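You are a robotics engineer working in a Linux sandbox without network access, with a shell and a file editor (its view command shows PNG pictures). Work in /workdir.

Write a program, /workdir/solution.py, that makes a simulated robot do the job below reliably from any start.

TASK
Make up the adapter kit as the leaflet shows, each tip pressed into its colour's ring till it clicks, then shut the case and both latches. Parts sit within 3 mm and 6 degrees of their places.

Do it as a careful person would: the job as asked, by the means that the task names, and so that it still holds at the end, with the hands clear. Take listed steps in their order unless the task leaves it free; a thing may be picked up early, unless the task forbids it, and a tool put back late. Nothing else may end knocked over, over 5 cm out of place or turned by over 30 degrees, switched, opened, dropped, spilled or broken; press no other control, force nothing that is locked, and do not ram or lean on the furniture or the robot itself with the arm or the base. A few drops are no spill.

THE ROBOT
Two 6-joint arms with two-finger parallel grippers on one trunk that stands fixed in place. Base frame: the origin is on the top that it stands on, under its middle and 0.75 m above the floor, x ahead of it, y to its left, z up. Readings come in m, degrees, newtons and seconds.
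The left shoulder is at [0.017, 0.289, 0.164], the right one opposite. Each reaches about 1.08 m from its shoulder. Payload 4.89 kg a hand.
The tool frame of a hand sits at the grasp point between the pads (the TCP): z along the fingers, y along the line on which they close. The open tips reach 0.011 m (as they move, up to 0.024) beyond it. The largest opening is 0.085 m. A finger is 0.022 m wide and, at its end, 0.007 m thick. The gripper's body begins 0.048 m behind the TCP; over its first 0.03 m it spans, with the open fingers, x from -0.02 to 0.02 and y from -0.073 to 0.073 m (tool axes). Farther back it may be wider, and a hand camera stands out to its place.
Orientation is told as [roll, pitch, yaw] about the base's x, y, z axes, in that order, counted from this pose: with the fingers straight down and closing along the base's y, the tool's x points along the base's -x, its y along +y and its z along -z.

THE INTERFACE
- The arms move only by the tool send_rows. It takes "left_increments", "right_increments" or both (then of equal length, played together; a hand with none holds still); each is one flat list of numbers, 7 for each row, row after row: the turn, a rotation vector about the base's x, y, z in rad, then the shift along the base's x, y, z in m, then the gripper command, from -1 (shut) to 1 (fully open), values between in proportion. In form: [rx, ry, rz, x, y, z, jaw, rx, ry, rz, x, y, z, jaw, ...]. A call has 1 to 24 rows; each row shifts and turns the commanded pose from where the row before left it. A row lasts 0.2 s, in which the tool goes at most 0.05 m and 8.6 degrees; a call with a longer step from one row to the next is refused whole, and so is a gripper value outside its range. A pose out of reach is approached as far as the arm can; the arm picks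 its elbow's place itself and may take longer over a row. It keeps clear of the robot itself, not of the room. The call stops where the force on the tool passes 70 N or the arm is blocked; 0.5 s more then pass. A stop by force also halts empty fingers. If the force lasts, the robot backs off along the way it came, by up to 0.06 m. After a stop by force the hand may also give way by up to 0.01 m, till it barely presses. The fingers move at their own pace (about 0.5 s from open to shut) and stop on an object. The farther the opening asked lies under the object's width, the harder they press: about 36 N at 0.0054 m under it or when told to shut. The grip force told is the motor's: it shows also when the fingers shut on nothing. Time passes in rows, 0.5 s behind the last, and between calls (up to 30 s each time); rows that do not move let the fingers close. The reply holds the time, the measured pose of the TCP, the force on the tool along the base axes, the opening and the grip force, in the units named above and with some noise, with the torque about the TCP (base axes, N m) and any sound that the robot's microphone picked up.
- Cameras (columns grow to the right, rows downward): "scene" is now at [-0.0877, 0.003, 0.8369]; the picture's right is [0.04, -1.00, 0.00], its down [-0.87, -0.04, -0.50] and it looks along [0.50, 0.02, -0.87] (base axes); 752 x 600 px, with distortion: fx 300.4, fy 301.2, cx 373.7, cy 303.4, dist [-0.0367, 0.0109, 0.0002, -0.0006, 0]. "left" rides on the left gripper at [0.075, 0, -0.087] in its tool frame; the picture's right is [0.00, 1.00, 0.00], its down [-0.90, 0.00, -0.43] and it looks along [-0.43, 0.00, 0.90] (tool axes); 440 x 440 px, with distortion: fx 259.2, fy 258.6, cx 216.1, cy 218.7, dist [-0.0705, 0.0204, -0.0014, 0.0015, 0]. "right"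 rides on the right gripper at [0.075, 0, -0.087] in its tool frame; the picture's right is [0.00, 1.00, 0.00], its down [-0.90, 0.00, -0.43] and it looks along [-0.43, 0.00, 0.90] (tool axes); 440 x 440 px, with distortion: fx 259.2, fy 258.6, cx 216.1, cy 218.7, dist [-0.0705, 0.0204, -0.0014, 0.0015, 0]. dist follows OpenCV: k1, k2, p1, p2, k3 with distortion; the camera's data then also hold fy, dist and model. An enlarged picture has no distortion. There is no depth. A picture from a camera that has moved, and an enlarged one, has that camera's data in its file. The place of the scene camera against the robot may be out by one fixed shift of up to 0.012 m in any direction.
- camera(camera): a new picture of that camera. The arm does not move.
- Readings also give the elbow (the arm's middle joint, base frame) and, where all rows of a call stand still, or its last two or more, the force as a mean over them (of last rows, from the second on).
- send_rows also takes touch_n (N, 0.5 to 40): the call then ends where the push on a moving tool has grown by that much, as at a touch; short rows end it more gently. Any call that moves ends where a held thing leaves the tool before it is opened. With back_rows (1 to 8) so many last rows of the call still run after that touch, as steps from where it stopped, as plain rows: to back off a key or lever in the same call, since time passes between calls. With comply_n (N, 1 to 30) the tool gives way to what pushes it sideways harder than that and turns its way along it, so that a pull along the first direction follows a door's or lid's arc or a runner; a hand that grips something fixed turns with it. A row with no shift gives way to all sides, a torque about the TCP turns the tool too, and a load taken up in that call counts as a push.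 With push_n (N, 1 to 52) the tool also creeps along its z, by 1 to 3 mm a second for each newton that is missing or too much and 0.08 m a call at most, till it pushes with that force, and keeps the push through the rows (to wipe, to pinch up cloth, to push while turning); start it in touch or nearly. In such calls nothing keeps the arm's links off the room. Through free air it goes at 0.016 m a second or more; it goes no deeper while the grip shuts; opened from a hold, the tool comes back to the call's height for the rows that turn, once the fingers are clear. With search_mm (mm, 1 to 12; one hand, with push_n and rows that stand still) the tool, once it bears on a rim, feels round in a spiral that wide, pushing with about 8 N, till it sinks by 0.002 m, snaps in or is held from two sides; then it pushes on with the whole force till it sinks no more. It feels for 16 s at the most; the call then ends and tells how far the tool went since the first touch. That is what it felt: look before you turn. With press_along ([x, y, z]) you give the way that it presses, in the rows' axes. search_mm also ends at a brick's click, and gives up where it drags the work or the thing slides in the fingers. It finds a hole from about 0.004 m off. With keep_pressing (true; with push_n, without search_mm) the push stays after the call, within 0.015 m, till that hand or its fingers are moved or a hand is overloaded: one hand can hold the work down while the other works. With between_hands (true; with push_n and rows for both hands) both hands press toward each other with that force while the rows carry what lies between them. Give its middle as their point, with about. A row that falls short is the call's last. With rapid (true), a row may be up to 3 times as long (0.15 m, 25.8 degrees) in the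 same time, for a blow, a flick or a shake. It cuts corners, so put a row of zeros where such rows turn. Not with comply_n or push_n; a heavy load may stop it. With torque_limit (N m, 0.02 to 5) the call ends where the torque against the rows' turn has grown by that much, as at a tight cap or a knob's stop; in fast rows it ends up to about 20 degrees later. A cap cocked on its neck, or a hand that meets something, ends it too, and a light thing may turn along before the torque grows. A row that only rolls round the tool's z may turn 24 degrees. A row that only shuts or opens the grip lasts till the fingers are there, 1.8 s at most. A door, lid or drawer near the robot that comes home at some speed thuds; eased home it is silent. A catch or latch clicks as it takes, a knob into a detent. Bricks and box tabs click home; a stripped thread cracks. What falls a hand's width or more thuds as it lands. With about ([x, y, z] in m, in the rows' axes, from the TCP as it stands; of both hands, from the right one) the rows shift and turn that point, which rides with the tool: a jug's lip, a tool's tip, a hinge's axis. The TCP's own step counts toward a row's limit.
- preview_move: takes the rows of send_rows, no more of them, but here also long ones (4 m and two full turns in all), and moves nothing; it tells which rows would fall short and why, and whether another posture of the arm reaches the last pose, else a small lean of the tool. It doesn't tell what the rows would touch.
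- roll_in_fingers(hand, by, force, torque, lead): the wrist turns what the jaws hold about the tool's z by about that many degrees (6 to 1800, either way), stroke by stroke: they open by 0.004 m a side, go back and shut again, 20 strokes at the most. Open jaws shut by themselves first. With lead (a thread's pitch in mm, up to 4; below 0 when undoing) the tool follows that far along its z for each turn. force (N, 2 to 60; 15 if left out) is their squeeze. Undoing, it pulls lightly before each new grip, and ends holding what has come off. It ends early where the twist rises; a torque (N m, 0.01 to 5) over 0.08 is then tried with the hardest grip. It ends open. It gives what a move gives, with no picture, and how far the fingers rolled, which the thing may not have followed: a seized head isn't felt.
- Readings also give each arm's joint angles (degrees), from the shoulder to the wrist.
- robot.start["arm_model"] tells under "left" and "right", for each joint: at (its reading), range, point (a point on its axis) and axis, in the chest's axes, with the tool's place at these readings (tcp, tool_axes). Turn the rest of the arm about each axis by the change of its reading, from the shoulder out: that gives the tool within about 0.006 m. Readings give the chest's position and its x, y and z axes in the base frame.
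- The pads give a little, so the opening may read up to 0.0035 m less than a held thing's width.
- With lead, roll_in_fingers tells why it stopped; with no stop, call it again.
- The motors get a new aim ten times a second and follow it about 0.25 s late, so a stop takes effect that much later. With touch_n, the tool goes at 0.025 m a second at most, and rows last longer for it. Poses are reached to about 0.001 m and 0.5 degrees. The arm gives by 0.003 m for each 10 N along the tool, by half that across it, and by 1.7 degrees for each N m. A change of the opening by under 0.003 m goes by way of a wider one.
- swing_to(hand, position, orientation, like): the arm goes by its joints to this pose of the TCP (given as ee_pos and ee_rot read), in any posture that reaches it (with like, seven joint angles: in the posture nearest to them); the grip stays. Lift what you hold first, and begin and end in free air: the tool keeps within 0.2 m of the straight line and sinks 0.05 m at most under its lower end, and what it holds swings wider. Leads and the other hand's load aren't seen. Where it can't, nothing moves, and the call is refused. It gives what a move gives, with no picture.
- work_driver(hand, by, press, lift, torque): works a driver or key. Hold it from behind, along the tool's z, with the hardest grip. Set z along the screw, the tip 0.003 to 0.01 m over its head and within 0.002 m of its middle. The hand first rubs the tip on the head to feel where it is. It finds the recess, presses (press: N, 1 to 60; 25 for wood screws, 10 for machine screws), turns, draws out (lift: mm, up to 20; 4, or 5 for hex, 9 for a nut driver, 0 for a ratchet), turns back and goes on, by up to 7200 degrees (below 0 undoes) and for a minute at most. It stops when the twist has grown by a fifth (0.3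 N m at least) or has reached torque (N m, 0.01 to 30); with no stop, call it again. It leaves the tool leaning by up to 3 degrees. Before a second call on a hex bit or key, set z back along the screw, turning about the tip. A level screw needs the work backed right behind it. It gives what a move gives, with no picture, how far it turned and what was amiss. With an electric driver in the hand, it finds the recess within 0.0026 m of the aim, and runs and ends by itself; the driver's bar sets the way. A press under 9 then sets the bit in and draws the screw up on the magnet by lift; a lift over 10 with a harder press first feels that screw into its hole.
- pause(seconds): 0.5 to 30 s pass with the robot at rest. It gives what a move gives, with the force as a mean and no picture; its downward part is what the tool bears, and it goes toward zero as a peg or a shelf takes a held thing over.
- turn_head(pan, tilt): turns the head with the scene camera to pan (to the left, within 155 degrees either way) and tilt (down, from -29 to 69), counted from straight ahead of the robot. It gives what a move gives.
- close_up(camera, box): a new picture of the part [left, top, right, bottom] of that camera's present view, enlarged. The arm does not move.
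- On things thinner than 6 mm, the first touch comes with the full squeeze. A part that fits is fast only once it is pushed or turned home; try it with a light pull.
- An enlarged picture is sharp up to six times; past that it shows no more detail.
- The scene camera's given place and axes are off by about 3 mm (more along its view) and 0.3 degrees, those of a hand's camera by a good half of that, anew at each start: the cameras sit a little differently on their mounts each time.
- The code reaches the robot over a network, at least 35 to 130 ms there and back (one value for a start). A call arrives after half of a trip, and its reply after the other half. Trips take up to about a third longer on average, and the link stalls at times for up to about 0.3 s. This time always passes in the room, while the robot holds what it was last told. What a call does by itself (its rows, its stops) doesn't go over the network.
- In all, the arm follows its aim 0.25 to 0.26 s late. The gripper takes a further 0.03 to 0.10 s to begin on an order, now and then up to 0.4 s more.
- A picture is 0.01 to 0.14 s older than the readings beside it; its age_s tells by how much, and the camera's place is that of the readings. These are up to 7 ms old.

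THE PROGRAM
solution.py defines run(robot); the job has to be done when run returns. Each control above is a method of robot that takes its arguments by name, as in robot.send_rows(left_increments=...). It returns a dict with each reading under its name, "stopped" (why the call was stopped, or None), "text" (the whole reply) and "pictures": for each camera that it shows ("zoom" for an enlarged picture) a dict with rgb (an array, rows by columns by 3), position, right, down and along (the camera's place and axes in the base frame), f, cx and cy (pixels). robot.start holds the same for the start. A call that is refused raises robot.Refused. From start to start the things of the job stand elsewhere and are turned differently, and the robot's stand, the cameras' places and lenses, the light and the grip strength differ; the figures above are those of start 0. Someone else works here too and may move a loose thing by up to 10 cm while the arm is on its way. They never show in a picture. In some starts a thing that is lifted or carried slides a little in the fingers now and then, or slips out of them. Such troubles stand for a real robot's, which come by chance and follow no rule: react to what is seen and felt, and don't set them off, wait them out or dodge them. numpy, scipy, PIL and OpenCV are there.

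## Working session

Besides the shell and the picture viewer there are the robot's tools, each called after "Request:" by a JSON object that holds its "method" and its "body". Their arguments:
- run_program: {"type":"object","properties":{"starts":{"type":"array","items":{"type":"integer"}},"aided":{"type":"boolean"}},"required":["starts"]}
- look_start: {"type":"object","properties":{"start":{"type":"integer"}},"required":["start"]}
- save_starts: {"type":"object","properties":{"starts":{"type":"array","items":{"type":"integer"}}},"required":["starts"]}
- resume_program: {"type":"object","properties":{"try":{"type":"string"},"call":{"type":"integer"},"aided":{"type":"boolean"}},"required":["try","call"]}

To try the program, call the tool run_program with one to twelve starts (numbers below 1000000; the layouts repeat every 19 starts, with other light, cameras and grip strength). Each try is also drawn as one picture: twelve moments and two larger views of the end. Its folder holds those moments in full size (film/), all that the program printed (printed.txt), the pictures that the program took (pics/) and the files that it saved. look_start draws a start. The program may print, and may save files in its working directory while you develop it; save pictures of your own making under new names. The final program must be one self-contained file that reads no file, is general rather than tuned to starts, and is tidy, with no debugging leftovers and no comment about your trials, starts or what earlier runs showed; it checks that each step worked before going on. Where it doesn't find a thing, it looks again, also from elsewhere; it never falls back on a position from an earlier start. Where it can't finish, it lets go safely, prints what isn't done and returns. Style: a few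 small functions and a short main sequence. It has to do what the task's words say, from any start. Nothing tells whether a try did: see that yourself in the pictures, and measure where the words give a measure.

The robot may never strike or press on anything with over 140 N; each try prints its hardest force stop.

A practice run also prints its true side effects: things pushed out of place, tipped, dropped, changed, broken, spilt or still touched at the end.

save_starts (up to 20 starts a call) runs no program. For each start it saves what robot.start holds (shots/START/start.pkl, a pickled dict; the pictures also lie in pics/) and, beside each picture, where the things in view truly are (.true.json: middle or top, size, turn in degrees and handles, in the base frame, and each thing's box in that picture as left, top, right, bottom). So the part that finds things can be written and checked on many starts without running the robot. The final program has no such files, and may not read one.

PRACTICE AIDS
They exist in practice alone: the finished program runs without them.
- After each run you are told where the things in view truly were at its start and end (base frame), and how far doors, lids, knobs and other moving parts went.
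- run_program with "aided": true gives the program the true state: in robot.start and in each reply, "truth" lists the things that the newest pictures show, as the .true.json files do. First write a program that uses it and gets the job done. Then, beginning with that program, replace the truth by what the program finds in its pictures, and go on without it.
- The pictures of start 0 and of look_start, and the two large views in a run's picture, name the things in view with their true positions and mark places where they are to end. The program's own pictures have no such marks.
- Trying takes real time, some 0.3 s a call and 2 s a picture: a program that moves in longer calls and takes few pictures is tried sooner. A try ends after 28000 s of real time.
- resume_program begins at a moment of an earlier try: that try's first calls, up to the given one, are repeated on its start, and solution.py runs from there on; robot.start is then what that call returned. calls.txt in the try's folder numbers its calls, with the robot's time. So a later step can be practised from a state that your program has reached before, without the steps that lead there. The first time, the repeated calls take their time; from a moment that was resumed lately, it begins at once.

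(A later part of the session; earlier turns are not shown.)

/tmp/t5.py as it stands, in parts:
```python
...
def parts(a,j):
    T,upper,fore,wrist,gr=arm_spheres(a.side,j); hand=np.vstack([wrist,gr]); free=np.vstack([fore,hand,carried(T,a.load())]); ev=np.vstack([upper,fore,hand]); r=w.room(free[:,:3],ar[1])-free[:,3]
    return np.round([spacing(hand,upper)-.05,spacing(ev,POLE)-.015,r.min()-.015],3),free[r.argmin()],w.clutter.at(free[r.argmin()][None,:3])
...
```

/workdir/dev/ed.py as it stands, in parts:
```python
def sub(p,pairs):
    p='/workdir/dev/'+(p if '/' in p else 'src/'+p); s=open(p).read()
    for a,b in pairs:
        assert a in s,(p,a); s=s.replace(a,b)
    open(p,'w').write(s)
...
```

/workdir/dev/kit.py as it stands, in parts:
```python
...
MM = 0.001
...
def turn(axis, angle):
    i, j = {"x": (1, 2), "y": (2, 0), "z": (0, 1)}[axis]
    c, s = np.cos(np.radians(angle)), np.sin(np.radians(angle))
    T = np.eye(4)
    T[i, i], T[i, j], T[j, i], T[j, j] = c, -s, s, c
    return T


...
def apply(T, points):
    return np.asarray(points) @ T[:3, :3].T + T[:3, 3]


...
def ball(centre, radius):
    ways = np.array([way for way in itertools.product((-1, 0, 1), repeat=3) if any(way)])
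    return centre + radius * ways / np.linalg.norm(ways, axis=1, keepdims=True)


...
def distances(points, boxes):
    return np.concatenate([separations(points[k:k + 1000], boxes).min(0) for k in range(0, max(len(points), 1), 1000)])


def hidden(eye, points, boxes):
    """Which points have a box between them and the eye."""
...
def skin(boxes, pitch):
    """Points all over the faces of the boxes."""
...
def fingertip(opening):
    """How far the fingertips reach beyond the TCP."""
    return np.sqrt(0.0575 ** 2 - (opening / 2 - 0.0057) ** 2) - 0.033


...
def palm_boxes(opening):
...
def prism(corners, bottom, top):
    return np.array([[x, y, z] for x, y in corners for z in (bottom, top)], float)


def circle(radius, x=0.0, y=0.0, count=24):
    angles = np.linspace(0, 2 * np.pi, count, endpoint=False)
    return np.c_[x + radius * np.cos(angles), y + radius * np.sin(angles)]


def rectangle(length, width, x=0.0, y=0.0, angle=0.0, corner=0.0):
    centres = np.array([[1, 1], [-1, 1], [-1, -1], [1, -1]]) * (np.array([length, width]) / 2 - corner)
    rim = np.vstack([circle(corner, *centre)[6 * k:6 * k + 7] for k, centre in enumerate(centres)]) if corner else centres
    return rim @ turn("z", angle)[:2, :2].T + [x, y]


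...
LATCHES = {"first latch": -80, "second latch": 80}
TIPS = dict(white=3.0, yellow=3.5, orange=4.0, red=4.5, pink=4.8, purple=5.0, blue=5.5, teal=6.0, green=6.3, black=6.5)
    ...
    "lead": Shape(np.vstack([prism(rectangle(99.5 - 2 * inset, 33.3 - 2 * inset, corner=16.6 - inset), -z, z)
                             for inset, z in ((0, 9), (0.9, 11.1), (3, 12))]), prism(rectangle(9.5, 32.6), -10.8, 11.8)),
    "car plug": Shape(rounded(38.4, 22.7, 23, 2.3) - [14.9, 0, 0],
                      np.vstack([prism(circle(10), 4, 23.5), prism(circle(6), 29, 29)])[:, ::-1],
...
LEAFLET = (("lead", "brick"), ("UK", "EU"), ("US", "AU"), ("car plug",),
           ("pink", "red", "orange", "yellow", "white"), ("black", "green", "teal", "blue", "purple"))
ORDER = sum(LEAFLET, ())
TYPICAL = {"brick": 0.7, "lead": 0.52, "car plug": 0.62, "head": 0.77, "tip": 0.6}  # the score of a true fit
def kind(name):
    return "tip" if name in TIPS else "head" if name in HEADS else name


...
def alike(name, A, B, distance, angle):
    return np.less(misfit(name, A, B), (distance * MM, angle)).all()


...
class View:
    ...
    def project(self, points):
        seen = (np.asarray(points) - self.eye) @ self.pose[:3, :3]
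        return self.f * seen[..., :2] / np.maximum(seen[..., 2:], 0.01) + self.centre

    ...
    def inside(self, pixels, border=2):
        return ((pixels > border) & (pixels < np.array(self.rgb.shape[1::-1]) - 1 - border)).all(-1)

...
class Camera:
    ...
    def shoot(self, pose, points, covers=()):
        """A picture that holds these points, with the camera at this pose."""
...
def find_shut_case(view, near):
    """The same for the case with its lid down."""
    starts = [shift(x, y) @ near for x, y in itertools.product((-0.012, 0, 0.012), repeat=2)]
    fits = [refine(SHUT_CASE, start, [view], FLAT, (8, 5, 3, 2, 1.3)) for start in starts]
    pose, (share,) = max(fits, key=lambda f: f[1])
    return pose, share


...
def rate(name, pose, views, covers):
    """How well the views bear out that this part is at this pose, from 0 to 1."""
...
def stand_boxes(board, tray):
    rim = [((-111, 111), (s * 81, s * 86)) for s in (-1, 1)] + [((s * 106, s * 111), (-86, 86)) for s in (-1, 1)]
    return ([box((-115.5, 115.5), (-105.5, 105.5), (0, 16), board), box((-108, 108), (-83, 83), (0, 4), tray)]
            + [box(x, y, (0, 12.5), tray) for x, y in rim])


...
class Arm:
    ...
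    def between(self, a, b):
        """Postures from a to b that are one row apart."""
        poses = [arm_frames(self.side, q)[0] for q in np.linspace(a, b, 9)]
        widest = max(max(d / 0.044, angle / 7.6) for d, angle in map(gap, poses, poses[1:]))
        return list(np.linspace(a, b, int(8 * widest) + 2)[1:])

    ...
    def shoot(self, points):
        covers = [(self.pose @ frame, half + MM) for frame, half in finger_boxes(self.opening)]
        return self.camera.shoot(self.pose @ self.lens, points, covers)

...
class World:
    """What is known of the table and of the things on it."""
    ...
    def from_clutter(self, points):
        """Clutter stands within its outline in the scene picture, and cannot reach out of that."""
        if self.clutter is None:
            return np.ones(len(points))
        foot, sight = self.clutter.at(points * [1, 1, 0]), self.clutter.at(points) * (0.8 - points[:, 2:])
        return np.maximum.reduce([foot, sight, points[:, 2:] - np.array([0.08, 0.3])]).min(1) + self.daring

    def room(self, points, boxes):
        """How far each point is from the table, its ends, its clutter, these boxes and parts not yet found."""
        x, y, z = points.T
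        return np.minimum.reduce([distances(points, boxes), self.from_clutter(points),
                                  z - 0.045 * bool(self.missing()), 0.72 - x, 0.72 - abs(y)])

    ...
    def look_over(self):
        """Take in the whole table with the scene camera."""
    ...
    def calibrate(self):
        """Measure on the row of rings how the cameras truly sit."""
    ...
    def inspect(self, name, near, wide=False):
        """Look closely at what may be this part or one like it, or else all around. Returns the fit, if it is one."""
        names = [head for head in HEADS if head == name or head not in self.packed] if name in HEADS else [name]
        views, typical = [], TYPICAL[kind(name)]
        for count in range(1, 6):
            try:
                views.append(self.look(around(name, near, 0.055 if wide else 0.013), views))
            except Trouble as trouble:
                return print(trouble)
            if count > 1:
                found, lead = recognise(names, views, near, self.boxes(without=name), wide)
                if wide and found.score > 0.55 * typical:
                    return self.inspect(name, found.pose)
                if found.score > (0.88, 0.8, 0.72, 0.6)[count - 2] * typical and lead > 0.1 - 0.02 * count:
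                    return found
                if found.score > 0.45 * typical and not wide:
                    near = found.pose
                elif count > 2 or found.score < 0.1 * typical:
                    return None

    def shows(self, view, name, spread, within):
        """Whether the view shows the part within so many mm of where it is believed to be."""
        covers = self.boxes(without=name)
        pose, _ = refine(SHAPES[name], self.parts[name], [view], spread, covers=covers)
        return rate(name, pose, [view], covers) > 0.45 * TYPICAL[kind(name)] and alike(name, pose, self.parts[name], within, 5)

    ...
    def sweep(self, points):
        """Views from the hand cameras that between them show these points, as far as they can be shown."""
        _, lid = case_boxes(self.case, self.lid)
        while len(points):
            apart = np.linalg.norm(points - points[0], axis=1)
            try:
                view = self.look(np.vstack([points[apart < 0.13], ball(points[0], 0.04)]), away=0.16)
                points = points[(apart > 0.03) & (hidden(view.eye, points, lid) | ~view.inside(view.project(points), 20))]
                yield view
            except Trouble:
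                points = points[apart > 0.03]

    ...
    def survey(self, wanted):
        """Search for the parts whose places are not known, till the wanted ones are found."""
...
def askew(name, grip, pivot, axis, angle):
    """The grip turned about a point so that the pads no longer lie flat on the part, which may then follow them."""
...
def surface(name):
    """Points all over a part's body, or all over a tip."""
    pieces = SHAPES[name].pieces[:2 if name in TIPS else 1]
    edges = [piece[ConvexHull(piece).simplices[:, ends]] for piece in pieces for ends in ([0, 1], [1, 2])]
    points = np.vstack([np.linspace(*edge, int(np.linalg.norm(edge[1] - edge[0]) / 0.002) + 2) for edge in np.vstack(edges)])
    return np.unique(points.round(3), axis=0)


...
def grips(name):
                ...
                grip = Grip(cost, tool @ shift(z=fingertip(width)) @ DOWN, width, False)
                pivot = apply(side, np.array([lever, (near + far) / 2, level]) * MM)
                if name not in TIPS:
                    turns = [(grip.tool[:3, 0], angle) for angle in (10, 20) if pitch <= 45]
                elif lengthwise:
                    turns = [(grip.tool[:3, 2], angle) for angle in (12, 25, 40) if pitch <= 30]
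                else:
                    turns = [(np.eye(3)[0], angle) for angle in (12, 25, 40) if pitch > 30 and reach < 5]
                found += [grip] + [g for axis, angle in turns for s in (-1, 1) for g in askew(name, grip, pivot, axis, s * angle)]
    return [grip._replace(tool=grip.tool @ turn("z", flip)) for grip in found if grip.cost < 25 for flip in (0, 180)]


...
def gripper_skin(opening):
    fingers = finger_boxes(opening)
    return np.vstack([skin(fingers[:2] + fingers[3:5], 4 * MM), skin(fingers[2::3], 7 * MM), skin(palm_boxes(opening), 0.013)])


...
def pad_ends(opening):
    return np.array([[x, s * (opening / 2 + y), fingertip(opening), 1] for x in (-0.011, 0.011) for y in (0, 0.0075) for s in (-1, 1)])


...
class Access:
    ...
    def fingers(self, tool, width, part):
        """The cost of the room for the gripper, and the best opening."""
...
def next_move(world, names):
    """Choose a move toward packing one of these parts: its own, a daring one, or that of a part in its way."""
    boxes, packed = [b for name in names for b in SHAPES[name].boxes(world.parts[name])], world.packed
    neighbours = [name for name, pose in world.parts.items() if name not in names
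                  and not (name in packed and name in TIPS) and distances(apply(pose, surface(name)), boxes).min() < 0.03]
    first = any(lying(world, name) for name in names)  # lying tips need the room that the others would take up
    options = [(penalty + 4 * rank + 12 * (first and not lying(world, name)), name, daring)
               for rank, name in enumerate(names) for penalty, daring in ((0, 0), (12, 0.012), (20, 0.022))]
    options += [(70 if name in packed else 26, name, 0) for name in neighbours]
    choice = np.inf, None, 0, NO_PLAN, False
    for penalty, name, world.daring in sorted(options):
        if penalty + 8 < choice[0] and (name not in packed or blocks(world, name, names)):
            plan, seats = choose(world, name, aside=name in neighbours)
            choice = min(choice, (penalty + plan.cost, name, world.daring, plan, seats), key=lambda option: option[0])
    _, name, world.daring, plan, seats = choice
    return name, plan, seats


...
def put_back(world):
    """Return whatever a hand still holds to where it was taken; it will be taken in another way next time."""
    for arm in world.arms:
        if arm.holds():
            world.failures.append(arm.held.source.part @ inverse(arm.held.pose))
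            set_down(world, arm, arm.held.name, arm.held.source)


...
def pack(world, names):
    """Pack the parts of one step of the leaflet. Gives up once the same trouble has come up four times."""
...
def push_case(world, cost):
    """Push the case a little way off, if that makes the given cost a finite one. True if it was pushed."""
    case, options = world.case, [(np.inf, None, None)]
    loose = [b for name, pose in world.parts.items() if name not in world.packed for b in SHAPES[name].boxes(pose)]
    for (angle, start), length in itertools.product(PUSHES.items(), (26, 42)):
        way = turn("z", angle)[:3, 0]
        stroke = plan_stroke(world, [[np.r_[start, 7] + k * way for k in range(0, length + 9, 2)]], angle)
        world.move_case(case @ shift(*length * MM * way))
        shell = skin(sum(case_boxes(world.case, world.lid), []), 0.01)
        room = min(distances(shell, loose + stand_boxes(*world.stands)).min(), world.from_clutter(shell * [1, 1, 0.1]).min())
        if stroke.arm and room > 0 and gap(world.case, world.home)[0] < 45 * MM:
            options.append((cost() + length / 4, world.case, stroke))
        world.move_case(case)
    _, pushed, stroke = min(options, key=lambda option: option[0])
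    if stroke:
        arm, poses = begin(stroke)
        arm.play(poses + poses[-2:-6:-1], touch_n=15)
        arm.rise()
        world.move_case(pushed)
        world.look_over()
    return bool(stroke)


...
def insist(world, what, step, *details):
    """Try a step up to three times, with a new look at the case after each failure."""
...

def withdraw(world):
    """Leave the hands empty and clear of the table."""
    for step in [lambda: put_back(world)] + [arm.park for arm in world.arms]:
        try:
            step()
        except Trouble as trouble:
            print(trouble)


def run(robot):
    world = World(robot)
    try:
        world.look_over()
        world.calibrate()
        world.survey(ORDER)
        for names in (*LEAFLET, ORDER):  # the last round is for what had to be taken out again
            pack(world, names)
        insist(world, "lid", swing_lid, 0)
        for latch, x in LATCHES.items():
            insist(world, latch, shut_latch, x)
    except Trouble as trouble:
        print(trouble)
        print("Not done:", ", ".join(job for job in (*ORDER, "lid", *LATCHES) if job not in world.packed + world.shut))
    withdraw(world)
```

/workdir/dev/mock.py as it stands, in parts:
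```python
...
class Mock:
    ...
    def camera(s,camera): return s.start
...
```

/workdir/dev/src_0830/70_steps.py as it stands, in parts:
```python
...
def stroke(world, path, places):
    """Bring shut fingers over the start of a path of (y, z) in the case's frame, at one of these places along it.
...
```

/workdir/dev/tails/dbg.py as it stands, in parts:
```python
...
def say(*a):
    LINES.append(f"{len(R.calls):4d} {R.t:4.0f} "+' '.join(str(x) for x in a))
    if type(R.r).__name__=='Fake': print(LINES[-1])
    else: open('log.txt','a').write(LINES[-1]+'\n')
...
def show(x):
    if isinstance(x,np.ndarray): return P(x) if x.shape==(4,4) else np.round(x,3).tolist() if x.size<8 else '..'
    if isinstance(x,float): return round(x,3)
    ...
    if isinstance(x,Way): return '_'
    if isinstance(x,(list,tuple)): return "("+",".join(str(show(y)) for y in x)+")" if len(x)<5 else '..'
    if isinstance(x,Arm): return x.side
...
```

```bash
cd /workdir/dev; cat src/34_find.py; cat tails/full.py tails/dbg.py; cat evalflow.py; cat ed.py
```

```text
# ---------------------------------------------------------------- recognising things

def unlikeness(view, paints):
    """How far each pixel's hue is from the nearest of these paints."""
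    if view.apart is None:
        blur = max(0.4 * MM / view.pixel_size(view.at_height(view.middle, 0)), 0.8)
        rgb = cv2.GaussianBlur(view.rgb, (0, 0), blur) / np.float32(view.white) + 0.01
        hue, view.bright = rgb / rgb.sum(2, keepdims=True), rgb.max(2)
        view.apart = {name: np.uint8(np.linalg.norm(hue - np.float32(colour) / sum(colour), axis=2).clip(0, 0.5) * 500)
                      for name, colour in PAINT.items()}
    return np.min([view.apart[name] for name in paints], axis=0) / np.float32(500)


def likeness(view, paint):
    """How much each pixel looks like this paint, from 0 to 1. "grey" is any grey, "white" is more so if bright."""
    if paint not in view.likes:
        own = {"black": ["white"], "grey": ["white"], "wood": ["wood", "shade"]}.get(paint, [paint])
        near, other = unlikeness(view, own), unlikeness(view, set(PAINT) - {"black", *own})
        like = ramp(other / (near + other + 1e-6), 0.35, 0.7)
        if paint == "black":
            like = ramp(near, 0.2, 0.1) * ramp(view.bright, 0.7, 0.45)
        if paint == "white":
            like *= 0.55 * ramp(view.bright, 0.3, 0.6) + 0.45 * ramp(view.bright, 1.0, 1.5)
        view.likes = {paint: like}
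    return view.likes[paint]


def ramp(values, zero, one):
    return np.clip((values - zero) / (one - zero), 0, 1)


def silhouette(view, solids, grow=0.0):
    """Where these convex point sets show in the view."""
    mask = np.zeros(view.rgb.shape[:2], np.uint8)
    for points in solids:
        if view.pixel_size(points).min() * view.f < 0.01:  # it reaches behind the camera
            continue
        hull = cv2.convexHull(np.int32(view.project(points).clip(-9999, 9999).round()))
        cv2.fillConvexPoly(mask, hull, 1)
        if grow:
            cv2.polylines(mask, [hull], True, 1, int(2 * grow / view.pixel_size(points[0])) + 1)
    return mask > 0


def match(view, image, drawing, z, pitch, yaws, border=0):
    """The score and pose of the best place in the image for a drawing of something flat at height z."""
    corners = np.array([view.at_height(2 * view.middle * c, z) for c in ((0, 0), (1, 0), (1, 1), (0, 1))])
    centre = view.at_height(view.middle, z)
    corners = centre + (corners - centre).clip(-0.6, 0.6)
    image = cv2.GaussianBlur(np.float32(image), (0, 0), pitch / view.pixel_size(centre) / 2)
    square, found = np.float32([[0, 0], [20, 0], [20, 20], [0, 20]]), []
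    for yaw in yaws:
        turned, half = apply(turn("z", -yaw), corners), (np.array(drawing.shape[1::-1]) - 1) / 2
        frame = turn("z", yaw) @ shift(*turned.min(0) - np.r_[half * pitch / 2, 0])
        size = np.maximum(np.ptp(turned, axis=0)[:2] / pitch + half, 2 * half + 1).astype(int)
        near = apply(inverse(frame), centre)[:2] / pitch + square
        warp = cv2.getPerspectiveTransform(np.float32(view.project(apply(frame, np.c_[near * pitch, [0] * 4]))), np.float32(near))
        top = cv2.warpPerspective(image, warp, tuple(size), borderValue=border)
        _, score, _, at = cv2.minMaxLoc(cv2.matchTemplate(top, drawing, cv2.TM_CCORR))
        found.append((score, frame @ shift(*(at + half) * pitch)))
    return max(found, key=lambda f: f[0])


def patch(length, width, pitch, moat=3, band=6):
    """A drawing that scores 1 on a rectangle of this size (mm) with nothing like it around."""
    reach = [int((side / 2 + moat + band) * MM / pitch) for side in (width, length)]
    y, x = np.mgrid[-reach[0]:reach[0] + 1, -reach[1]:reach[1] + 1] * pitch / MM
    out = np.maximum(abs(x) - length / 2, abs(y) - width / 2)
    return np.float32((out <= 0) / (out <= 0).sum() - 2 * (out > moat) / (out > moat).sum())


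def find_case(view, yaws=range(0, 360, 4)):
    """The case's pose, with its origin on the table under the middle of the rings, and how well it fits."""
    y, x = np.mgrid[-5:6, -45:46] * 3.0
    drawing = np.zeros((11, 91, 3), np.float32)
    for colour, middle in RINGS.items():
        disc, rim = np.hypot(x - middle, y) < 9.5, abs(np.hypot(x - middle, y) - 13) < 2
        drawing += (disc / disc.sum() - rim / rim.sum())[..., None] * np.log(np.add(PAINT[colour], 0.3) / 1.3)
    _, pose = match(view, np.log(view.rgb + 25), drawing, FOAM * MM, 3 * MM, yaws, (4.5,) * 3)
    pose, (share,) = refine(RING_ROW, shift(z=-FOAM * MM) @ pose, [view], FLAT, (6, 4, 2.5, 1.5, 1))
    return pose, share


def find_shut_case(view, near):
    """The same for the case with its lid down."""
    starts = [shift(x, y) @ near for x, y in itertools.product((-0.012, 0, 0.012), repeat=2)]
    fits = [refine(SHUT_CASE, start, [view], FLAT, (8, 5, 3, 2, 1.3)) for start in starts]
    pose, (share,) = max(fits, key=lambda f: f[1])
    return pose, share


def find_mounting(views, near):
    """The case's pose, the error in a hand camera's mounting, and the views that agree with the case's pose in each."""
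    finds = [(view, *find_case(view, heading(near) + np.arange(-4, 5, 2))) for view in views]
    views, cases, _ = zip(*[find for find in finds if find[2] > 0.2] or finds)
    spread, marks = np.array(FLAT + (0.003,) * 6), RING_ROW.points[::48]

    def poses(v):
        return [view.pose @ inverse(view.pose @ twist(v[6:])) @ changed(cases[0], v[:6]) for view in views]

    def misses(u):
        return np.r_[u, np.ravel([view.project(apply(pose, marks)) - view.project(apply(case, marks))
                                  for view, pose, case in zip(views, poses(u * spread), cases)])]

    start = least_squares(misses, np.zeros(12), loss="soft_l1").x * spread
    v, shares = fit(RING_ROW, views, lambda u: poses(start + u), spread, (3, 2, 1.3, 1, 0.8))
    good = [(view, pose) for view, pose, share in zip(views, poses(start + v), shares) if share > 0.45]
    return changed(cases[0], (start + v)[:6]), twist((start + v)[6:]), good


def foam_colour(view, case):
    between = [[x + 13, y, FOAM] for x in list(RINGS.values())[:-1] for y in (-8, 8)]
    return np.median(view.at(apply(case, np.array(between) * MM)), axis=0)


def rims(view, mask, scale):
    """A smaller view that tells, for 16 outward ways, how well each pixel would do as the rim of the masked thing."""
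    angles, finer = np.radians(np.arange(16) * 22.5), min(2 * scale, 1)
    image = cv2.resize(view.smoothed(1 / finer), None, fx=finer, fy=finer, interpolation=cv2.INTER_AREA)
    mask = cv2.resize(np.float32(mask), None, fx=scale, fy=scale, interpolation=cv2.INTER_AREA)
    (down, right), layers = np.gradient(image, axis=(0, 1)), []
    for c, s in zip(np.cos(angles), np.sin(angles)):
        slope = np.linalg.norm(c * right + s * down, axis=2) - 2 * np.linalg.norm(s * right - c * down, axis=2)
        edge = cv2.dilate(np.float32(1 - 1 / (1 + (slope.clip(0) / 0.025) ** 2)), np.ones((3, 3)))
        edge = cv2.GaussianBlur(cv2.resize(edge, mask.shape[::-1], interpolation=cv2.INTER_AREA), (0, 0), 0.6)
        inner, outer = (ndimage.shift(mask, (way * s, way * c), order=1, mode="nearest") for way in (2, -2))
        layers.append(np.pad(edge + 0.7 * inner - 0.5 * outer, 99))
    return View(layers, view.pose, view.f * scale, (view.centre + 0.5) * scale + 98.5)


def votes(shape, view, rim, near, turns, places):
    """For each turn, how well the shape's outline suits the view at each of the places around this point."""
    offsets = np.rint(rim.project(places) - rim.project(near)).astype(int).clip(-45, 45)
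    low, size = offsets.min(0), np.ptp(offsets, axis=0) + 1
    windows, cells = sliding_window_view(rim.rgb, size[::-1], (1, 2)), (offsets - low) @ [1, size[0]]
    for rotation in turns:
        points, normals, _ = outline(shape, shift(*near) @ rotation, view, 2.5 * rim.pixel_size(near))
        x, y = (np.rint(rim.project(near + apply(rotation, points))).astype(int) + low).T
        ways = np.rint(np.arctan2(normals[:, 1], normals[:, 0]) * 8 / np.pi).astype(int) % 16
        yield (windows[ways, y, x].sum(0) / (len(points) + 5)).ravel()[cells]


def guesses(shape, views, masks, spots, turns, covers):
    """Poses around these spots, in these turns, at which the shape's outline suits the views; the best ones first."""
    pitch, scores, poses = np.linalg.norm(np.ptp(shape.points, axis=0)) / 40, [], []
    small = [rims(view, mask, view.pixel_size(spots[0]) / pitch) for view, mask in zip(views, masks)]
    grid = np.mgrid[-0.024:0.024:pitch, -0.024:0.024:pitch, 0.004:0.056:pitch].reshape(3, -1).T
    for near in spots:
        places = grid[np.hypot(*grid.T[:2]) < 0.024] + near * [1, 1, 0]
        close = [b for b in covers if distances(near[None], [b])[0] < 0.04]
        places = places[distances(places, close + [BOTTOM]) > -3 * MM]
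        for rotation, *each in zip(turns, *[votes(shape, *pair, near, turns, places) for pair in zip(views, small)]):
            total = sum(each)
            scores.append(total.max())
            poses.append(shift(*places[total.argmax()]) @ rotation)
    order = np.argsort(scores)[::-1][:200]
    scores, poses = np.array(scores)[order], np.array(poses)[order]
    crowd = np.tril(np.linalg.norm(poses[:, None, :3, 3] - poses[:, :3, 3], axis=2) < 6 * pitch).sum(1)
    return list(poses[np.argsort(-scores * 0.99 ** crowd)])


def rests(name):
    """The turns in which a part may be met, as far as its outline tells them apart."""
    if name not in (*TIPS, *HEADS):
        return [turn("z", yaw) for yaw in range(0, 360 if name == "car plug" else 180, 5)]
    leans = [turn("z", way) @ turn("y", tilt) for tilt in range(0, 91, 15)
             for way in np.linspace(0, 360, int(24 * np.sin(np.radians(tilt))) + 1, endpoint=False)]
    return [lean @ turn("z", spin) for lean in leans for spin in range(0, 90, 13 if name in HEADS else 90)]


def paint_of(name):
    return name if name in TIPS else "black" if name == "car plug" else "white"


def filled(shape, pose, view, image):
    """The mean of the image over the shape's body."""
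    inside = silhouette(view, [apply(pose, shape.pieces[0])])
    return image[inside].sum() / (inside.sum() + 1)


def rate(name, pose, views, covers):
    """How well the views bear out that this part is at this pose, from 0 to 1."""
    shape, hits = SHAPES[name], np.zeros((2, 2))
    for view in views:
        points, normals, owners = outline(shape, pose, view, 0.5 * MM, covers)
        if len(points):
            size = view.pixel_size(pose[:3, 3])
            offsets, clear = nearest_edges(view, view.project(apply(pose, points)), normals, max(0.7 * MM / size, 2))
            found = clear * np.exp(-(offsets * size / (0.45 * MM)) ** 2)
            hits += [[found[part].sum(), part.sum()] for part in (owners == 0, owners > 0)]
    edges = hits[:, 0] / (hits[:, 1] + 30)
    colour = np.mean([filled(shape, pose, view, likeness(view, paint_of(name))) for view in views])
    return edges[:len(shape.pieces)].mean() * min(colour / 0.35, 1)


def credible(name, pose, boxes):
    """How far one can believe in a part at this pose, from 0 to 1: it rests on something and passes through nothing."""
    points, boxes = apply(pose, SHAPES[name].points), list(boxes) + [BOTTOM]
    gaps = separations(np.vstack([points, (points + pose[:3, 3]) / 2]), boxes).min(1) / MM
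    solid = [half[:2].min() < 0.05 for _, half in boxes]  # the wide ones have pockets and holes
    sunk = ramp(distances(pose[None, :3, 3], boxes)[0] / MM, -2, 1) if name in TIPS else 1
    return (ramp(gaps.min(), 8, 4) * ramp(gaps[-1], -4, -1.5) * ramp(gaps[solid].min(initial=0), -8, -4)) * sunk


def flats(shape, pose, within, boxes):
    """Poses near the given one in which the shape lies flat on the table, or on or in one of the boxes."""
    floors = [(frame[2, 3] + half[2], (abs(apply(inverse(frame), pose[:3, 3])) - half)[:2].max())
              for frame, half in boxes if half[:2].min() > 0.05 and frame[2, 2] > 0.99]
    tops = [top for top, outside in floors if outside < 0.008] + [0] * all(outside > -0.008 for _, outside in floors)
    levels = np.array(tops + [top - 11 * MM for top in tops if top > 0.017])
    axis = np.abs(pose[2, :3]).argmax()
    up = np.sign(pose[2, axis]) * pose[:3, axis]
    if np.ptp(shape.points[:, 0]) < 15 * MM and axis != 2:  # a tip lies on any side
        up = np.array([0, 0, 1]) - pose[2, 2] * pose[:3, 2]
    axle, angle = np.cross(up, [0, 0, 1]) + 1e-12, angle_between(up, [0, 0, 1])
    pose = changed(pose, np.r_[0, 0, 0, axle / np.linalg.norm(axle) * np.radians(angle)])
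    rises = levels - apply(pose, shape.points)[:, 2].min()
    return [shift(z=rise) @ pose for rise in rises if abs(rise) < within * MM and angle < 3 * within]


Fit = collections.namedtuple("Fit", "score name pose spread")


def best(fits, count):
    return sorted(fits, key=lambda f: -f.score)[:count]


def recognise(names, views, near, covers=(), wide=False):
    """The best fit to two or more views of one of these like parts near this pose, and its lead over other readings."""
    name = names[0]
    shape, masks = HEAD_BODY if name in HEADS else SHAPES[name], [likeness(view, paint_of(name)) for view in views]

    def attempt(name, start, spread, reaches=(3, 2, 1.3, 0.8)):
        pose, shares = refine(SHAPES.get(name, shape), start, views, spread, reaches, covers)
        score = rate(name, pose, views, covers) * credible(name, pose, covers) if name else np.mean(shares)
        return Fit(score * (1.1 if spread is FLAT else 1), name, pose, spread)

    def variants(starts):
        if name not in HEADS:
            ends = [np.eye(4)] + [turn("y", 180)] * (name in TIPS)
            return [attempt(name, pose @ T, spread, (4, 3, 2, 1.3, 0.8)) for pose, spread in starts for T in ends]
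        bodies = best([attempt(None, *start, (4, 3, 2, 1.3, 0.8)) for start in starts], 3)
        turns = [turn("x", flip) @ turn("z", spin) for flip in (0, 180) for spin in (0, 90, 180, 270)]
        return [attempt(head, body.pose @ T, body.spread) for body in bodies for T in turns for head in names
                if (head in ("UK", "AU") or T[:2, 0].sum() > 0)
                and apply(body.pose @ T, SHAPES[head].points)[:, 2].min() > -6 * MM]

    spots = near[:3, 3] + np.vstack([np.zeros(3), np.c_[circle(0.04, count=6), np.zeros(6)]])[:7 if wide else 1]
    guessed = [near] + guesses(shape, views, masks, spots, rests(name), covers)
    level = [near] + [pose for pose in guessed[1:] if abs(pose[2, :3]).max() > 0.99]
    fits, chance = [], np.random.default_rng(len(views))
    jolts = np.repeat([np.ptp(shape.points, axis=0).max() / 30, 0.07], 3)
    for k in range(3):
        fits += variants([(pose, FREE) for pose in guessed[7 * k:7 * k + 7]]
                         + [(flat, FLAT) for pose in level[3 * k:3 * k + 3] for flat in flats(shape, pose, 7, covers)])
        for _ in range(3):
            fits += [attempt(f.name, changed(f.pose, chance.normal(size=6) * np.minimum(f.spread, jolts)), f.spread)
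                     for f in best(fits, 3)]
        if not 0.2 < best(fits + [Fit(0, name, near, FREE)], 1)[0].score / TYPICAL[kind(name)] < 0.88:
            break
    for f in best(fits, 1):
        lying = [attempt(f.name, flat, FLAT, (2, 1.3, 0.8, 0.6)) for flat in flats(SHAPES[f.name], f.pose, 2.5, covers)]
        fits += [g._replace(score=max(g.score, f.score + 0.001)) for g in best(lying, 1) if g.score > 0.75 * f.score]
    top, *others = best(fits + [Fit(0, name, near, FREE)] * 2, len(fits) + 2)
    rivals = [f.score for f in others if f.name != top.name or misfit(top.name, f.pose, top.pose)[1] > 45]
    return top, top.score - max(rivals, default=0)

TRACE=['recognise','World.inspect','World.look_over','World.measure_case','World.survey','World.find_again','Arm.lower','choose','next_move','push_case','tip_lid','take','set_down','press_in','seat_part','carry','in_hand','swing_lid','shut_latch','pack','find_shut_case']
import sys as _sys
def _truth(name,pose):
    t=R.truth.get(name)
    if not t or len(R.calls)-t['call']>1: return ''
    if name=='case': return f"truth-belief {np.round((np.array(t['centre'])-apply(pose,[0,0.062,0]))[:2]*1000,1).tolist()} yaw {t.get('yaw')}/{heading(pose):.1f}"
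    pts=SHAPES[name].points; c=apply(pose,(pts.min(0)+pts.max(0))/2)
    return f"truth-belief {np.round((np.array(t['centre'])-c)*1000,1).tolist()} tilt {t.get('tilt')}/{angle_between(pose[:3,2],[0,0,1]):.0f} yaw {t.get('yaw')}/{heading(pose):.0f}"
_refine,_rate=refine,rate
def refine(shape,pose,*a,**k):
    r=_refine(shape,pose,*a,**k); who=_sys._getframe(1).f_code.co_name
    if who in ('shows','line_up','measure_case'):
        v=change(pose,r[0]); name=next((n for n in SHAPES if SHAPES[n] is shape),'case')
        say('    fit',who,name,np.round(v[:3]*1000,1).tolist(),np.round(np.degrees(v[3:]),1).tolist(),np.round(r[1],2).tolist(),_truth(name,pose))
    return r
def rate(name,pose,*a):
    r=_rate(name,pose,*a)
    if _sys._getframe(1).f_code.co_name in ('shows','line_up'): say('    rate',name,round(r,2))
    return r
_play=Arm.play
def play(s,poses,**k):
    r=_play(s,poses,**k)
    if k or not r: say('    play',s.side[0],len(poses),k,r,'miss',np.round(change(poses[-1],s.pose)[:3]*1000,1).tolist(),'F',s.force.tolist(),'open',s.opening)
    return r
Arm.play=play
_inspect=World.inspect
def inspect(s,name,near,**k):
    r=_inspect(s,name,near,**k)
    if r: say('    found',r.name,round(r.score,2),_truth(r.name,r.pose))
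    return r
World.inspect=inspect
_in_hand=in_hand
def in_hand(arm,name,view):
    before=arm.pose@arm.held.pose; _in_hand(arm,name,view); after=arm.pose@arm.held.pose
    say('    hand',name,np.round(change(before,after)[:3]*1000,1).tolist(),_truth(name,after))


# ---- development harness
import pickle, time, traceback, sys
NAME={'white power brick':'brick','tied white lead':'lead','black car plug':'car plug','round pin mains head':'EU','three pin mains head':'UK','flat pin mains head':'US','slant pin mains head':'AU','kit case':'case',**{c+' barrel tip':c for c in TIPS}}
class Rec:
    def __init__(s,r): s.r=r; s.calls=[]; s.start=r.start; s.Refused=r.Refused; s.truth={}; s.t=0; s.note(r.start)
    def note(s,reply):
        s.t=reply.get('time',s.t)
        for t in reply.get('truth') or []: s.truth[NAME.get(t['name'],t['name'])]=dict(t,call=len(s.calls))
    def __getattr__(s,n):
        def f(**k):
            reply=getattr(s.r,n)(**k); s.note(reply)
            c=dict(reply); c['pictures']={a:dict(p,rgb=cv2.imencode('.png',p['rgb'])[1]) for a,p in (reply.get('pictures') or {}).items()}
            s.calls.append((n,k,c))
            if reply.get('stopped') or 'heard' in reply['text']: say('   ',n,{a:b for a,b in k.items() if 'incr' not in a},'stopped:',str(reply.get('stopped')).split(';')[0][:90],[l for l in reply['text'].splitlines() if 'heard' in l])
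            return reply
        return f
LINES=[]; R=None; W=[]
def say(*a):
    LINES.append(f"{len(R.calls):4d} {R.t:4.0f} "+' '.join(str(x) for x in a))
    if type(R.r).__name__=='Fake': print(LINES[-1])
    else: open('log.txt','a').write(LINES[-1]+'\n')
def P(T): return f"[{' '.join('%.1f'%(1000*x) for x in T[:3,3])} y{heading(T):.0f} t{angle_between(T[:3,2],[0,0,1]):.0f}]"
def show(x):
    if isinstance(x,np.ndarray): return P(x) if x.shape==(4,4) else np.round(x,3).tolist() if x.size<8 else '..'
    if isinstance(x,float): return round(x,3)
    if isinstance(x,Plan): return x.arm and f'Plan({x.arm.side} {x.grip.cost:.1f}+{x.pick.cost:.1f}+{x.put.cost:.1f} p{angle_between(x.grip.tool[:3,2],[0,0,-1]):.0f} w{x.grip.width*1000:.0f} o{x.pick.opening*1000:.0f})'
    if isinstance(x,Way): return '_'
    if isinstance(x,(list,tuple)): return "("+",".join(str(show(y)) for y in x)+")" if len(x)<5 else '..'
    if isinstance(x,Arm): return x.side
    return x if isinstance(x,(str,int,bool,type(None))) else '_'
def traced(f,label):
    def g(*a,**k):
        t=time.process_time()
        try: r=f(*a,**k)
        except Trouble as e: say(label,show(a),'TROUBLE',e); raise
        t=time.process_time()-t
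        say(label,show(a),'->',show(r),f'{t:.0f}s' if t>3 else ''); return r
    return g
for n in TRACE:
    if '.' in n: c,m=n.split('.'); setattr(globals()[c],m,traced(getattr(globals()[c],m),m))
    else: globals()[n]=traced(globals()[n],n)
_init=World.__init__
def init(s,*a): W.append(s); _init(s,*a)
World.__init__=init
_run=run
def run(robot):
    global R
    R=Rec(robot); t0=time.time(); c0=time.process_time()
    try: _run(R)
    finally:
        print('real',round(time.time()-t0),'cpu',round(time.process_time()-c0),'calls',len(R.calls),'troubles',sum('TROUBLE' in l for l in LINES))
        if type(robot).__name__!='Fake':
            open('log.txt','w').write('\n'.join(LINES)+'\n'); pickle.dump((dict(R.start),R.calls),open('tape.pkl','wb'))
"offline run of the whole sequence with perfect sight"
import sys,time,traceback
from mock import *
from multiprocessing import Pool
cv2.setNumThreads(1)
def one(s):
    w=world(f'off/{s}',s); R=w.robot; out=[]; R.floor=0; calls=[0]; t0=time.process_time()
    if s==9: w.parts['green']=shift(0.395,-0.11,0.006)@turn('z',176+90)@turn('y',90)@shift(z=0.005)
    send=R.send_rows
    def sr(**k):
        r=send(**k); r['text']='heard: click snap'; calls[0]+=1
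        for a in SIDES: r[a+'_opening']=max(r[a+'_opening'],R.floor)
        return r
    R.send_rows=sr
    def tk(world,name,plan):
        R.floor=plan.grip.width
        if world.daring: out.append('daring '+name)
        return TAKE(world,name,plan)
    def ins(self,name,near,wide=False):
        views=[]
        for _ in range(2): views.append(self.look(around(name,near),views))
        return Fit(1,name,near,FLAT)
    World.look_over=lambda s:out.append('look_over'); World.measure_case=lambda s:out.append('measure')
    kit.take=tk; World.shows=lambda *a:True; World.inspect=ins; kit.rate=lambda *a:1; kit.refine=lambda sh,p,*a,**k:(p,[1]); kit.print=lambda *a:out.append(' '.join(map(str,a)))
    Arm.lower=lambda self,goal,force,slow=8,beyond=0: LOWER(self,goal,force,slow,0)
    try:
        for n in ORDER:
            try: w.inspect(n,w.parts[n])
            except Trouble as e: out.append(f'inspect {n}: {e}')
        rows0=R.rows
        for names in LEAFLET:
            try: pack(w,names)
            except Trouble as e:
                out.append('FAILED '+str([n for n in names if n not in w.packed]))
                for n in names:
                    if n not in w.packed: w.parts[n]=w.case@seat(n); w.clicked.add(n)
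        R.floor=0; assert swing_lid(w,0)
        for x in (-80,80): assert shut_latch(w,x)
        for a in w.arms: a.park()
    except Exception as e: out.append(traceback.format_exc()[-600:])
    print(s,f'cpu {time.process_time()-t0:.0f}s rows {rows0}+{R.rows-rows0} calls {calls[0]}',dict(collections.Counter(out)),flush=True)
TAKE,LOWER=kit.take,Arm.lower
if __name__=='__main__': Pool(2,maxtasksperchild=1).map(one,[int(a) for a in sys.argv[1:]] or range(19),1)
def sub(p,pairs):
    p='/workdir/dev/'+(p if '/' in p else 'src/'+p); s=open(p).read()
    for a,b in pairs:
        assert a in s,(p,a); s=s.replace(a,b)
    open(p,'w').write(s)
def between(p,a,b,new):
    p='/workdir/dev/'+(p if '/' in p else 'src/'+p); s=open(p).read(); i=s.index(a); j=s.index(b,i+1) if b else len(s)
    open(p,'w').write(s[:i]+new+s[j:])
```

```bash
cd /workdir/dev; cp -r src src_1755; cat > /tmp/e.py <<'EOF'
import sys; sys.path.insert(0,'/workdir/dev')
from ed import *
sub('20_kit.py',[('''    rim = np.vstack([circle(corner, *centre)[6 * k:6 * k + 7] for k, centre in enumerate(centres)]) if corner else centres
    return rim @ turn("z", angle)[:2, :2].T + [x, y]''','''    arcs = [circle(corner, *centre)[6 * k:6 * k + 7] for k, centre in enumerate(centres)]
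    return (np.vstack(arcs) if corner else centres) @ turn("z", angle)[:2, :2].T + [x, y]'''),
('''                             for inset, z in ((0, 9), (0.9, 11.1), (3, 12))]), prism(rectangle(9.5, 32.6), -10.8, 11.8)),''',
'''                             for inset, z in ((0, 9), (0.9, 11.1), (3, 12))]),
                  prism(rectangle(9.5, 32.6), -10.8, 11.8)),''')])
sub('34_find.py',[('''        warp = cv2.getPerspectiveTransform(np.float32(view.project(apply(frame, np.c_[near * pitch, [0] * 4]))), np.float32(near))
''','''        seen = view.project(apply(frame, np.c_[near * pitch, [0] * 4]))
        warp = cv2.getPerspectiveTransform(np.float32(seen), np.float32(near))
''')])
sub('50_world.py',[('''        return rate(name, pose, [view], covers) > 0.45 * TYPICAL[kind(name)] and alike(name, pose, self.parts[name], within, 5)''',
'''        clear = rate(name, pose, [view], covers) > 0.45 * TYPICAL[kind(name)]
        return clear and alike(name, pose, self.parts[name], within, 5)'''),
('''                points = points[(apart > 0.03) & (hidden(view.eye, points, lid) | ~view.inside(view.project(points), 20))]
''','''                unseen = hidden(view.eye, points, lid) | ~view.inside(view.project(points), 20)
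                points = points[(apart > 0.03) & unseen]
''')])
sub('60_plan.py',[('''    points = np.vstack([np.linspace(*edge, int(np.linalg.norm(edge[1] - edge[0]) / 0.002) + 2) for edge in np.vstack(edges)])
    return np.unique(points.round(3), axis=0)''','''    lines = [np.linspace(a, b, int(np.linalg.norm(b - a) / 0.002) + 2) for a, b in np.vstack(edges)]
    return np.unique(np.vstack(lines).round(3), axis=0)'''),
('''                found += [grip] + [g for axis, angle in turns for s in (-1, 1) for g in askew(name, grip, pivot, axis, s * angle)]
''','''                found += [grip] + [other for axis, angle in turns for s in (-1, 1)
                                   for other in askew(name, grip, pivot, axis, s * angle)]
'''),
('''    return np.vstack([skin(fingers[:2] + fingers[3:5], 4 * MM), skin(fingers[2::3], 7 * MM), skin(palm_boxes(opening), 0.013)])''',
'''    return np.vstack([skin(fingers[:2] + fingers[3:5], 4 * MM), skin(fingers[2::3], 7 * MM),
                      skin(palm_boxes(opening), 13 * MM)])'''),
('''    return np.array([[x, s * (opening / 2 + y), fingertip(opening), 1] for x in (-0.011, 0.011) for y in (0, 0.0075) for s in (-1, 1)])''',
'''    return np.array([[x, s * (opening / 2 + y), fingertip(opening), 1]
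                     for x in (-0.011, 0.011) for y in (0, 0.0075) for s in (-1, 1)])'''),
('''    neighbours = [name for name, pose in world.parts.items() if name not in names
                  and not (name in packed and name in TIPS) and distances(apply(pose, surface(name)), boxes).min() < 0.03]
''','''    neighbours = [name for name, pose in world.parts.items()
                  if name not in names and not (name in packed and name in TIPS)
                  and distances(apply(pose, surface(name)), boxes).min() < 0.03]
''')])
sub('70_steps.py',[('''        room = min(distances(shell, loose + stand_boxes(*world.stands)).min(), world.from_clutter(shell * [1, 1, 0.1]).min())
        if stroke.arm and room > 0 and''','''        room = np.r_[distances(shell, loose + stand_boxes(*world.stands)), world.from_clutter(shell * [1, 1, 0.1])]
        if stroke.arm and room.min() > 0 and'''),
('''        except Trouble as trouble:
            print(trouble)
            troubles[str(trouble)] += 1''','''        except Exception as trouble:
            print(trouble)
            troubles[str(trouble)] += 1''')])
between('70_steps.py','def withdraw(world):',None,'''def withdraw(world):
    """Leave the hands empty and clear of the table."""
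    for step in [lambda: put_back(world)] + [arm.park for arm in world.arms]:
        try:
            step()
        except Exception as trouble:
            print(trouble)


def report(world):
    """Take a last look at the case, and tell what is not done."""
    if "lid" in world.shut:
        view = world.camera.shoot(world.camera.whole.pose, ball(apply(world.case, [0, 0.065, 0.03]), 0.2))
        if find_shut_case(view, world.case)[1] < 0.2:
            world.shut.remove("lid")
    todo = [job for job in (*ORDER, "lid", *LATCHES) if job not in world.packed + world.shut]
    print("Not done: " + ", ".join(todo) if todo else "The kit is packed, shut and latched.")


def run(robot):
    world = World(robot)
    try:
        world.look_over()
        world.calibrate()
        world.survey(ORDER)
        for names in (*LEAFLET, ORDER):  # the last round is for what had to be taken out again
            pack(world, names)
        insist(world, "lid", swing_lid, 0)
        for latch, x in LATCHES.items():
            insist(world, latch, shut_latch, x)
    except Exception as trouble:
        print(trouble)
    withdraw(world)
    report(world)
''')
sub('./tails/dbg.py',[('''        except Trouble as e: say(label,show(a),'TROUBLE',e); raise
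''','''        except Trouble as e: say(label,show(a),'TROUBLE',e); raise
        except Exception as e: say(label,show(a),'CRASH',traceback.format_exc()[-1500:]); raise
''')])
sub('./tails/full.py',[("'pack','find_shut_case']","'pack','find_shut_case','move_part','put_back','World.calibrate']")])
EOF
python3 /tmp/e.py && ./build.sh full dbg && awk 'length>120 {print FILENAME": "FNR}' src/*.py; python3 -m pyflakes kit.py 2>&1 | head; sed -n 1,60p mock.py; cat replay.py
```

```text
python3.13: No module named pyflakes
from common import *
import kit
from kit import *
class Mock:
    def __init__(s,start):
        s.start=load_start(start); s.T={}; s.jaw={}; s.rows=0
        for a in SIDES:
            T=shift(*s.start[a+'_ee_pos']); T[:3,:3]=Rot.from_euler('xyz',s.start[a+'_ee_rot'],degrees=True).as_matrix(); s.T[a]=T@DOWN; s.jaw[a]=0.085
    def camera(s,camera): return s.start
    def send_rows(s,**k):
        r=dict(stopped=None,text='')
        for a in SIDES:
            for row in np.reshape(k.get(a+'_increments',[]),(-1,7)):
                assert np.linalg.norm(row[:3])<np.radians(8.6) and np.linalg.norm(row[3:6])<0.05,row
                s.T[a]=changed(s.T[a],np.r_[row[3:6],row[:3]]); s.jaw[a]=(row[6]+1)*0.0425; s.rows+=1
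            r[a+'_ee_pos']=s.T[a][:3,3]; r[a+'_ee_rot']=Rot.from_matrix((s.T[a]@DOWN)[:3,:3]).as_euler('xyz',degrees=True); r[a+'_opening']=s.jaw[a]; r[a+'_wrist_force']=[0,0,0]
        return r
def world(run,start=None):
    start=int(run.split('start')[1]) if start is None else start
    D=pickle.load(open(glob.glob(f'/workdir/runs/{run}/**/world.pkl',recursive=True)[0],'rb')); R=Mock(start%19); w=World(R); w.robot=R
    for a in w.arms: a.park(); a.shoot=lambda pts,a=a: View(np.zeros((4,4,3)),a.pose@a.lens,1,(0,0))
    w.case,w.parts,w.stands,w.clutter=D["case"],D['parts'],D['stands'],View(*D['clutter']); w.home=w.case
    return w
"python3 replay.py RUN [own]: replays a recorded run offline with the present solution.py (or the run's own)"
import sys,pickle,glob,cv2,numpy as np
class Diverged(BaseException): pass
class Fake:
    offline=1
    class Refused(Exception): pass
    def __init__(s,run,tol=2e-3,until=None): s.start,s.calls=pickle.load(open(glob.glob(f'/workdir/runs/{run}/**/tape.pkl',recursive=True)[0],'rb')); s.k=0; s.tol=tol; s.until=until
    def __getattr__(s,n):
        def f(**k):
            if s.k>=len(s.calls) or s.k==s.until: raise Diverged('end of tape')
            m,a,r=s.calls[s.k]; s.k+=1
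            if m!=n or set(a)!=set(k) or any('incr' in x and np.abs(np.reshape(a[x],(-1,7))[:,:6].sum(0)-np.reshape(k[x],(-1,7))[:,:6].sum(0)).max()>s.tol for x in a): raise Diverged(f'call {s.k}: {m} vs {n}')
            r=dict(r); r['pictures']={c:dict(p,rgb=cv2.imdecode(p['rgb'],1)) for c,p in r['pictures'].items()}; return r
        return f
def load(run,own=True):
    g={'__name__':'sol'}; p=f'/workdir/runs/{run}/solution.py' if own else '/workdir/solution.py'; exec(compile(open(p).read(),p,'exec'),g); return g
def go(g,run,quiet=False,**k):
    if quiet: g['say']=lambda *a:None
    try: g['run'](Fake(run,**k))
    except Diverged as e: print('stop:',e)
    return g['W'][-1]
if __name__=='__main__': go(load(sys.argv[1],len(sys.argv)>2),sys.argv[1])
```

```bash
cd /workdir/dev; export OMP_NUM_THREADS=1; time timeout 560 python3 evalflow.py 9 0 3 5 16 7
```

```text
0 cpu 46s rows 510+1897 calls 289 {}
3 cpu 36s rows 442+1788 calls 259 {}
5 cpu 78s rows 414+1726 calls 280 {'daring lead': 1}
9 cpu 178s rows 629+1971 calls 286 {'look_over': 1}
7 cpu 43s rows 490+2022 calls 309 {}
16 cpu 95s rows 455+1941 calls 311 {'daring brick': 1}
real	4m31.190s
user	7m37.263s
sys	0m19.046s
```

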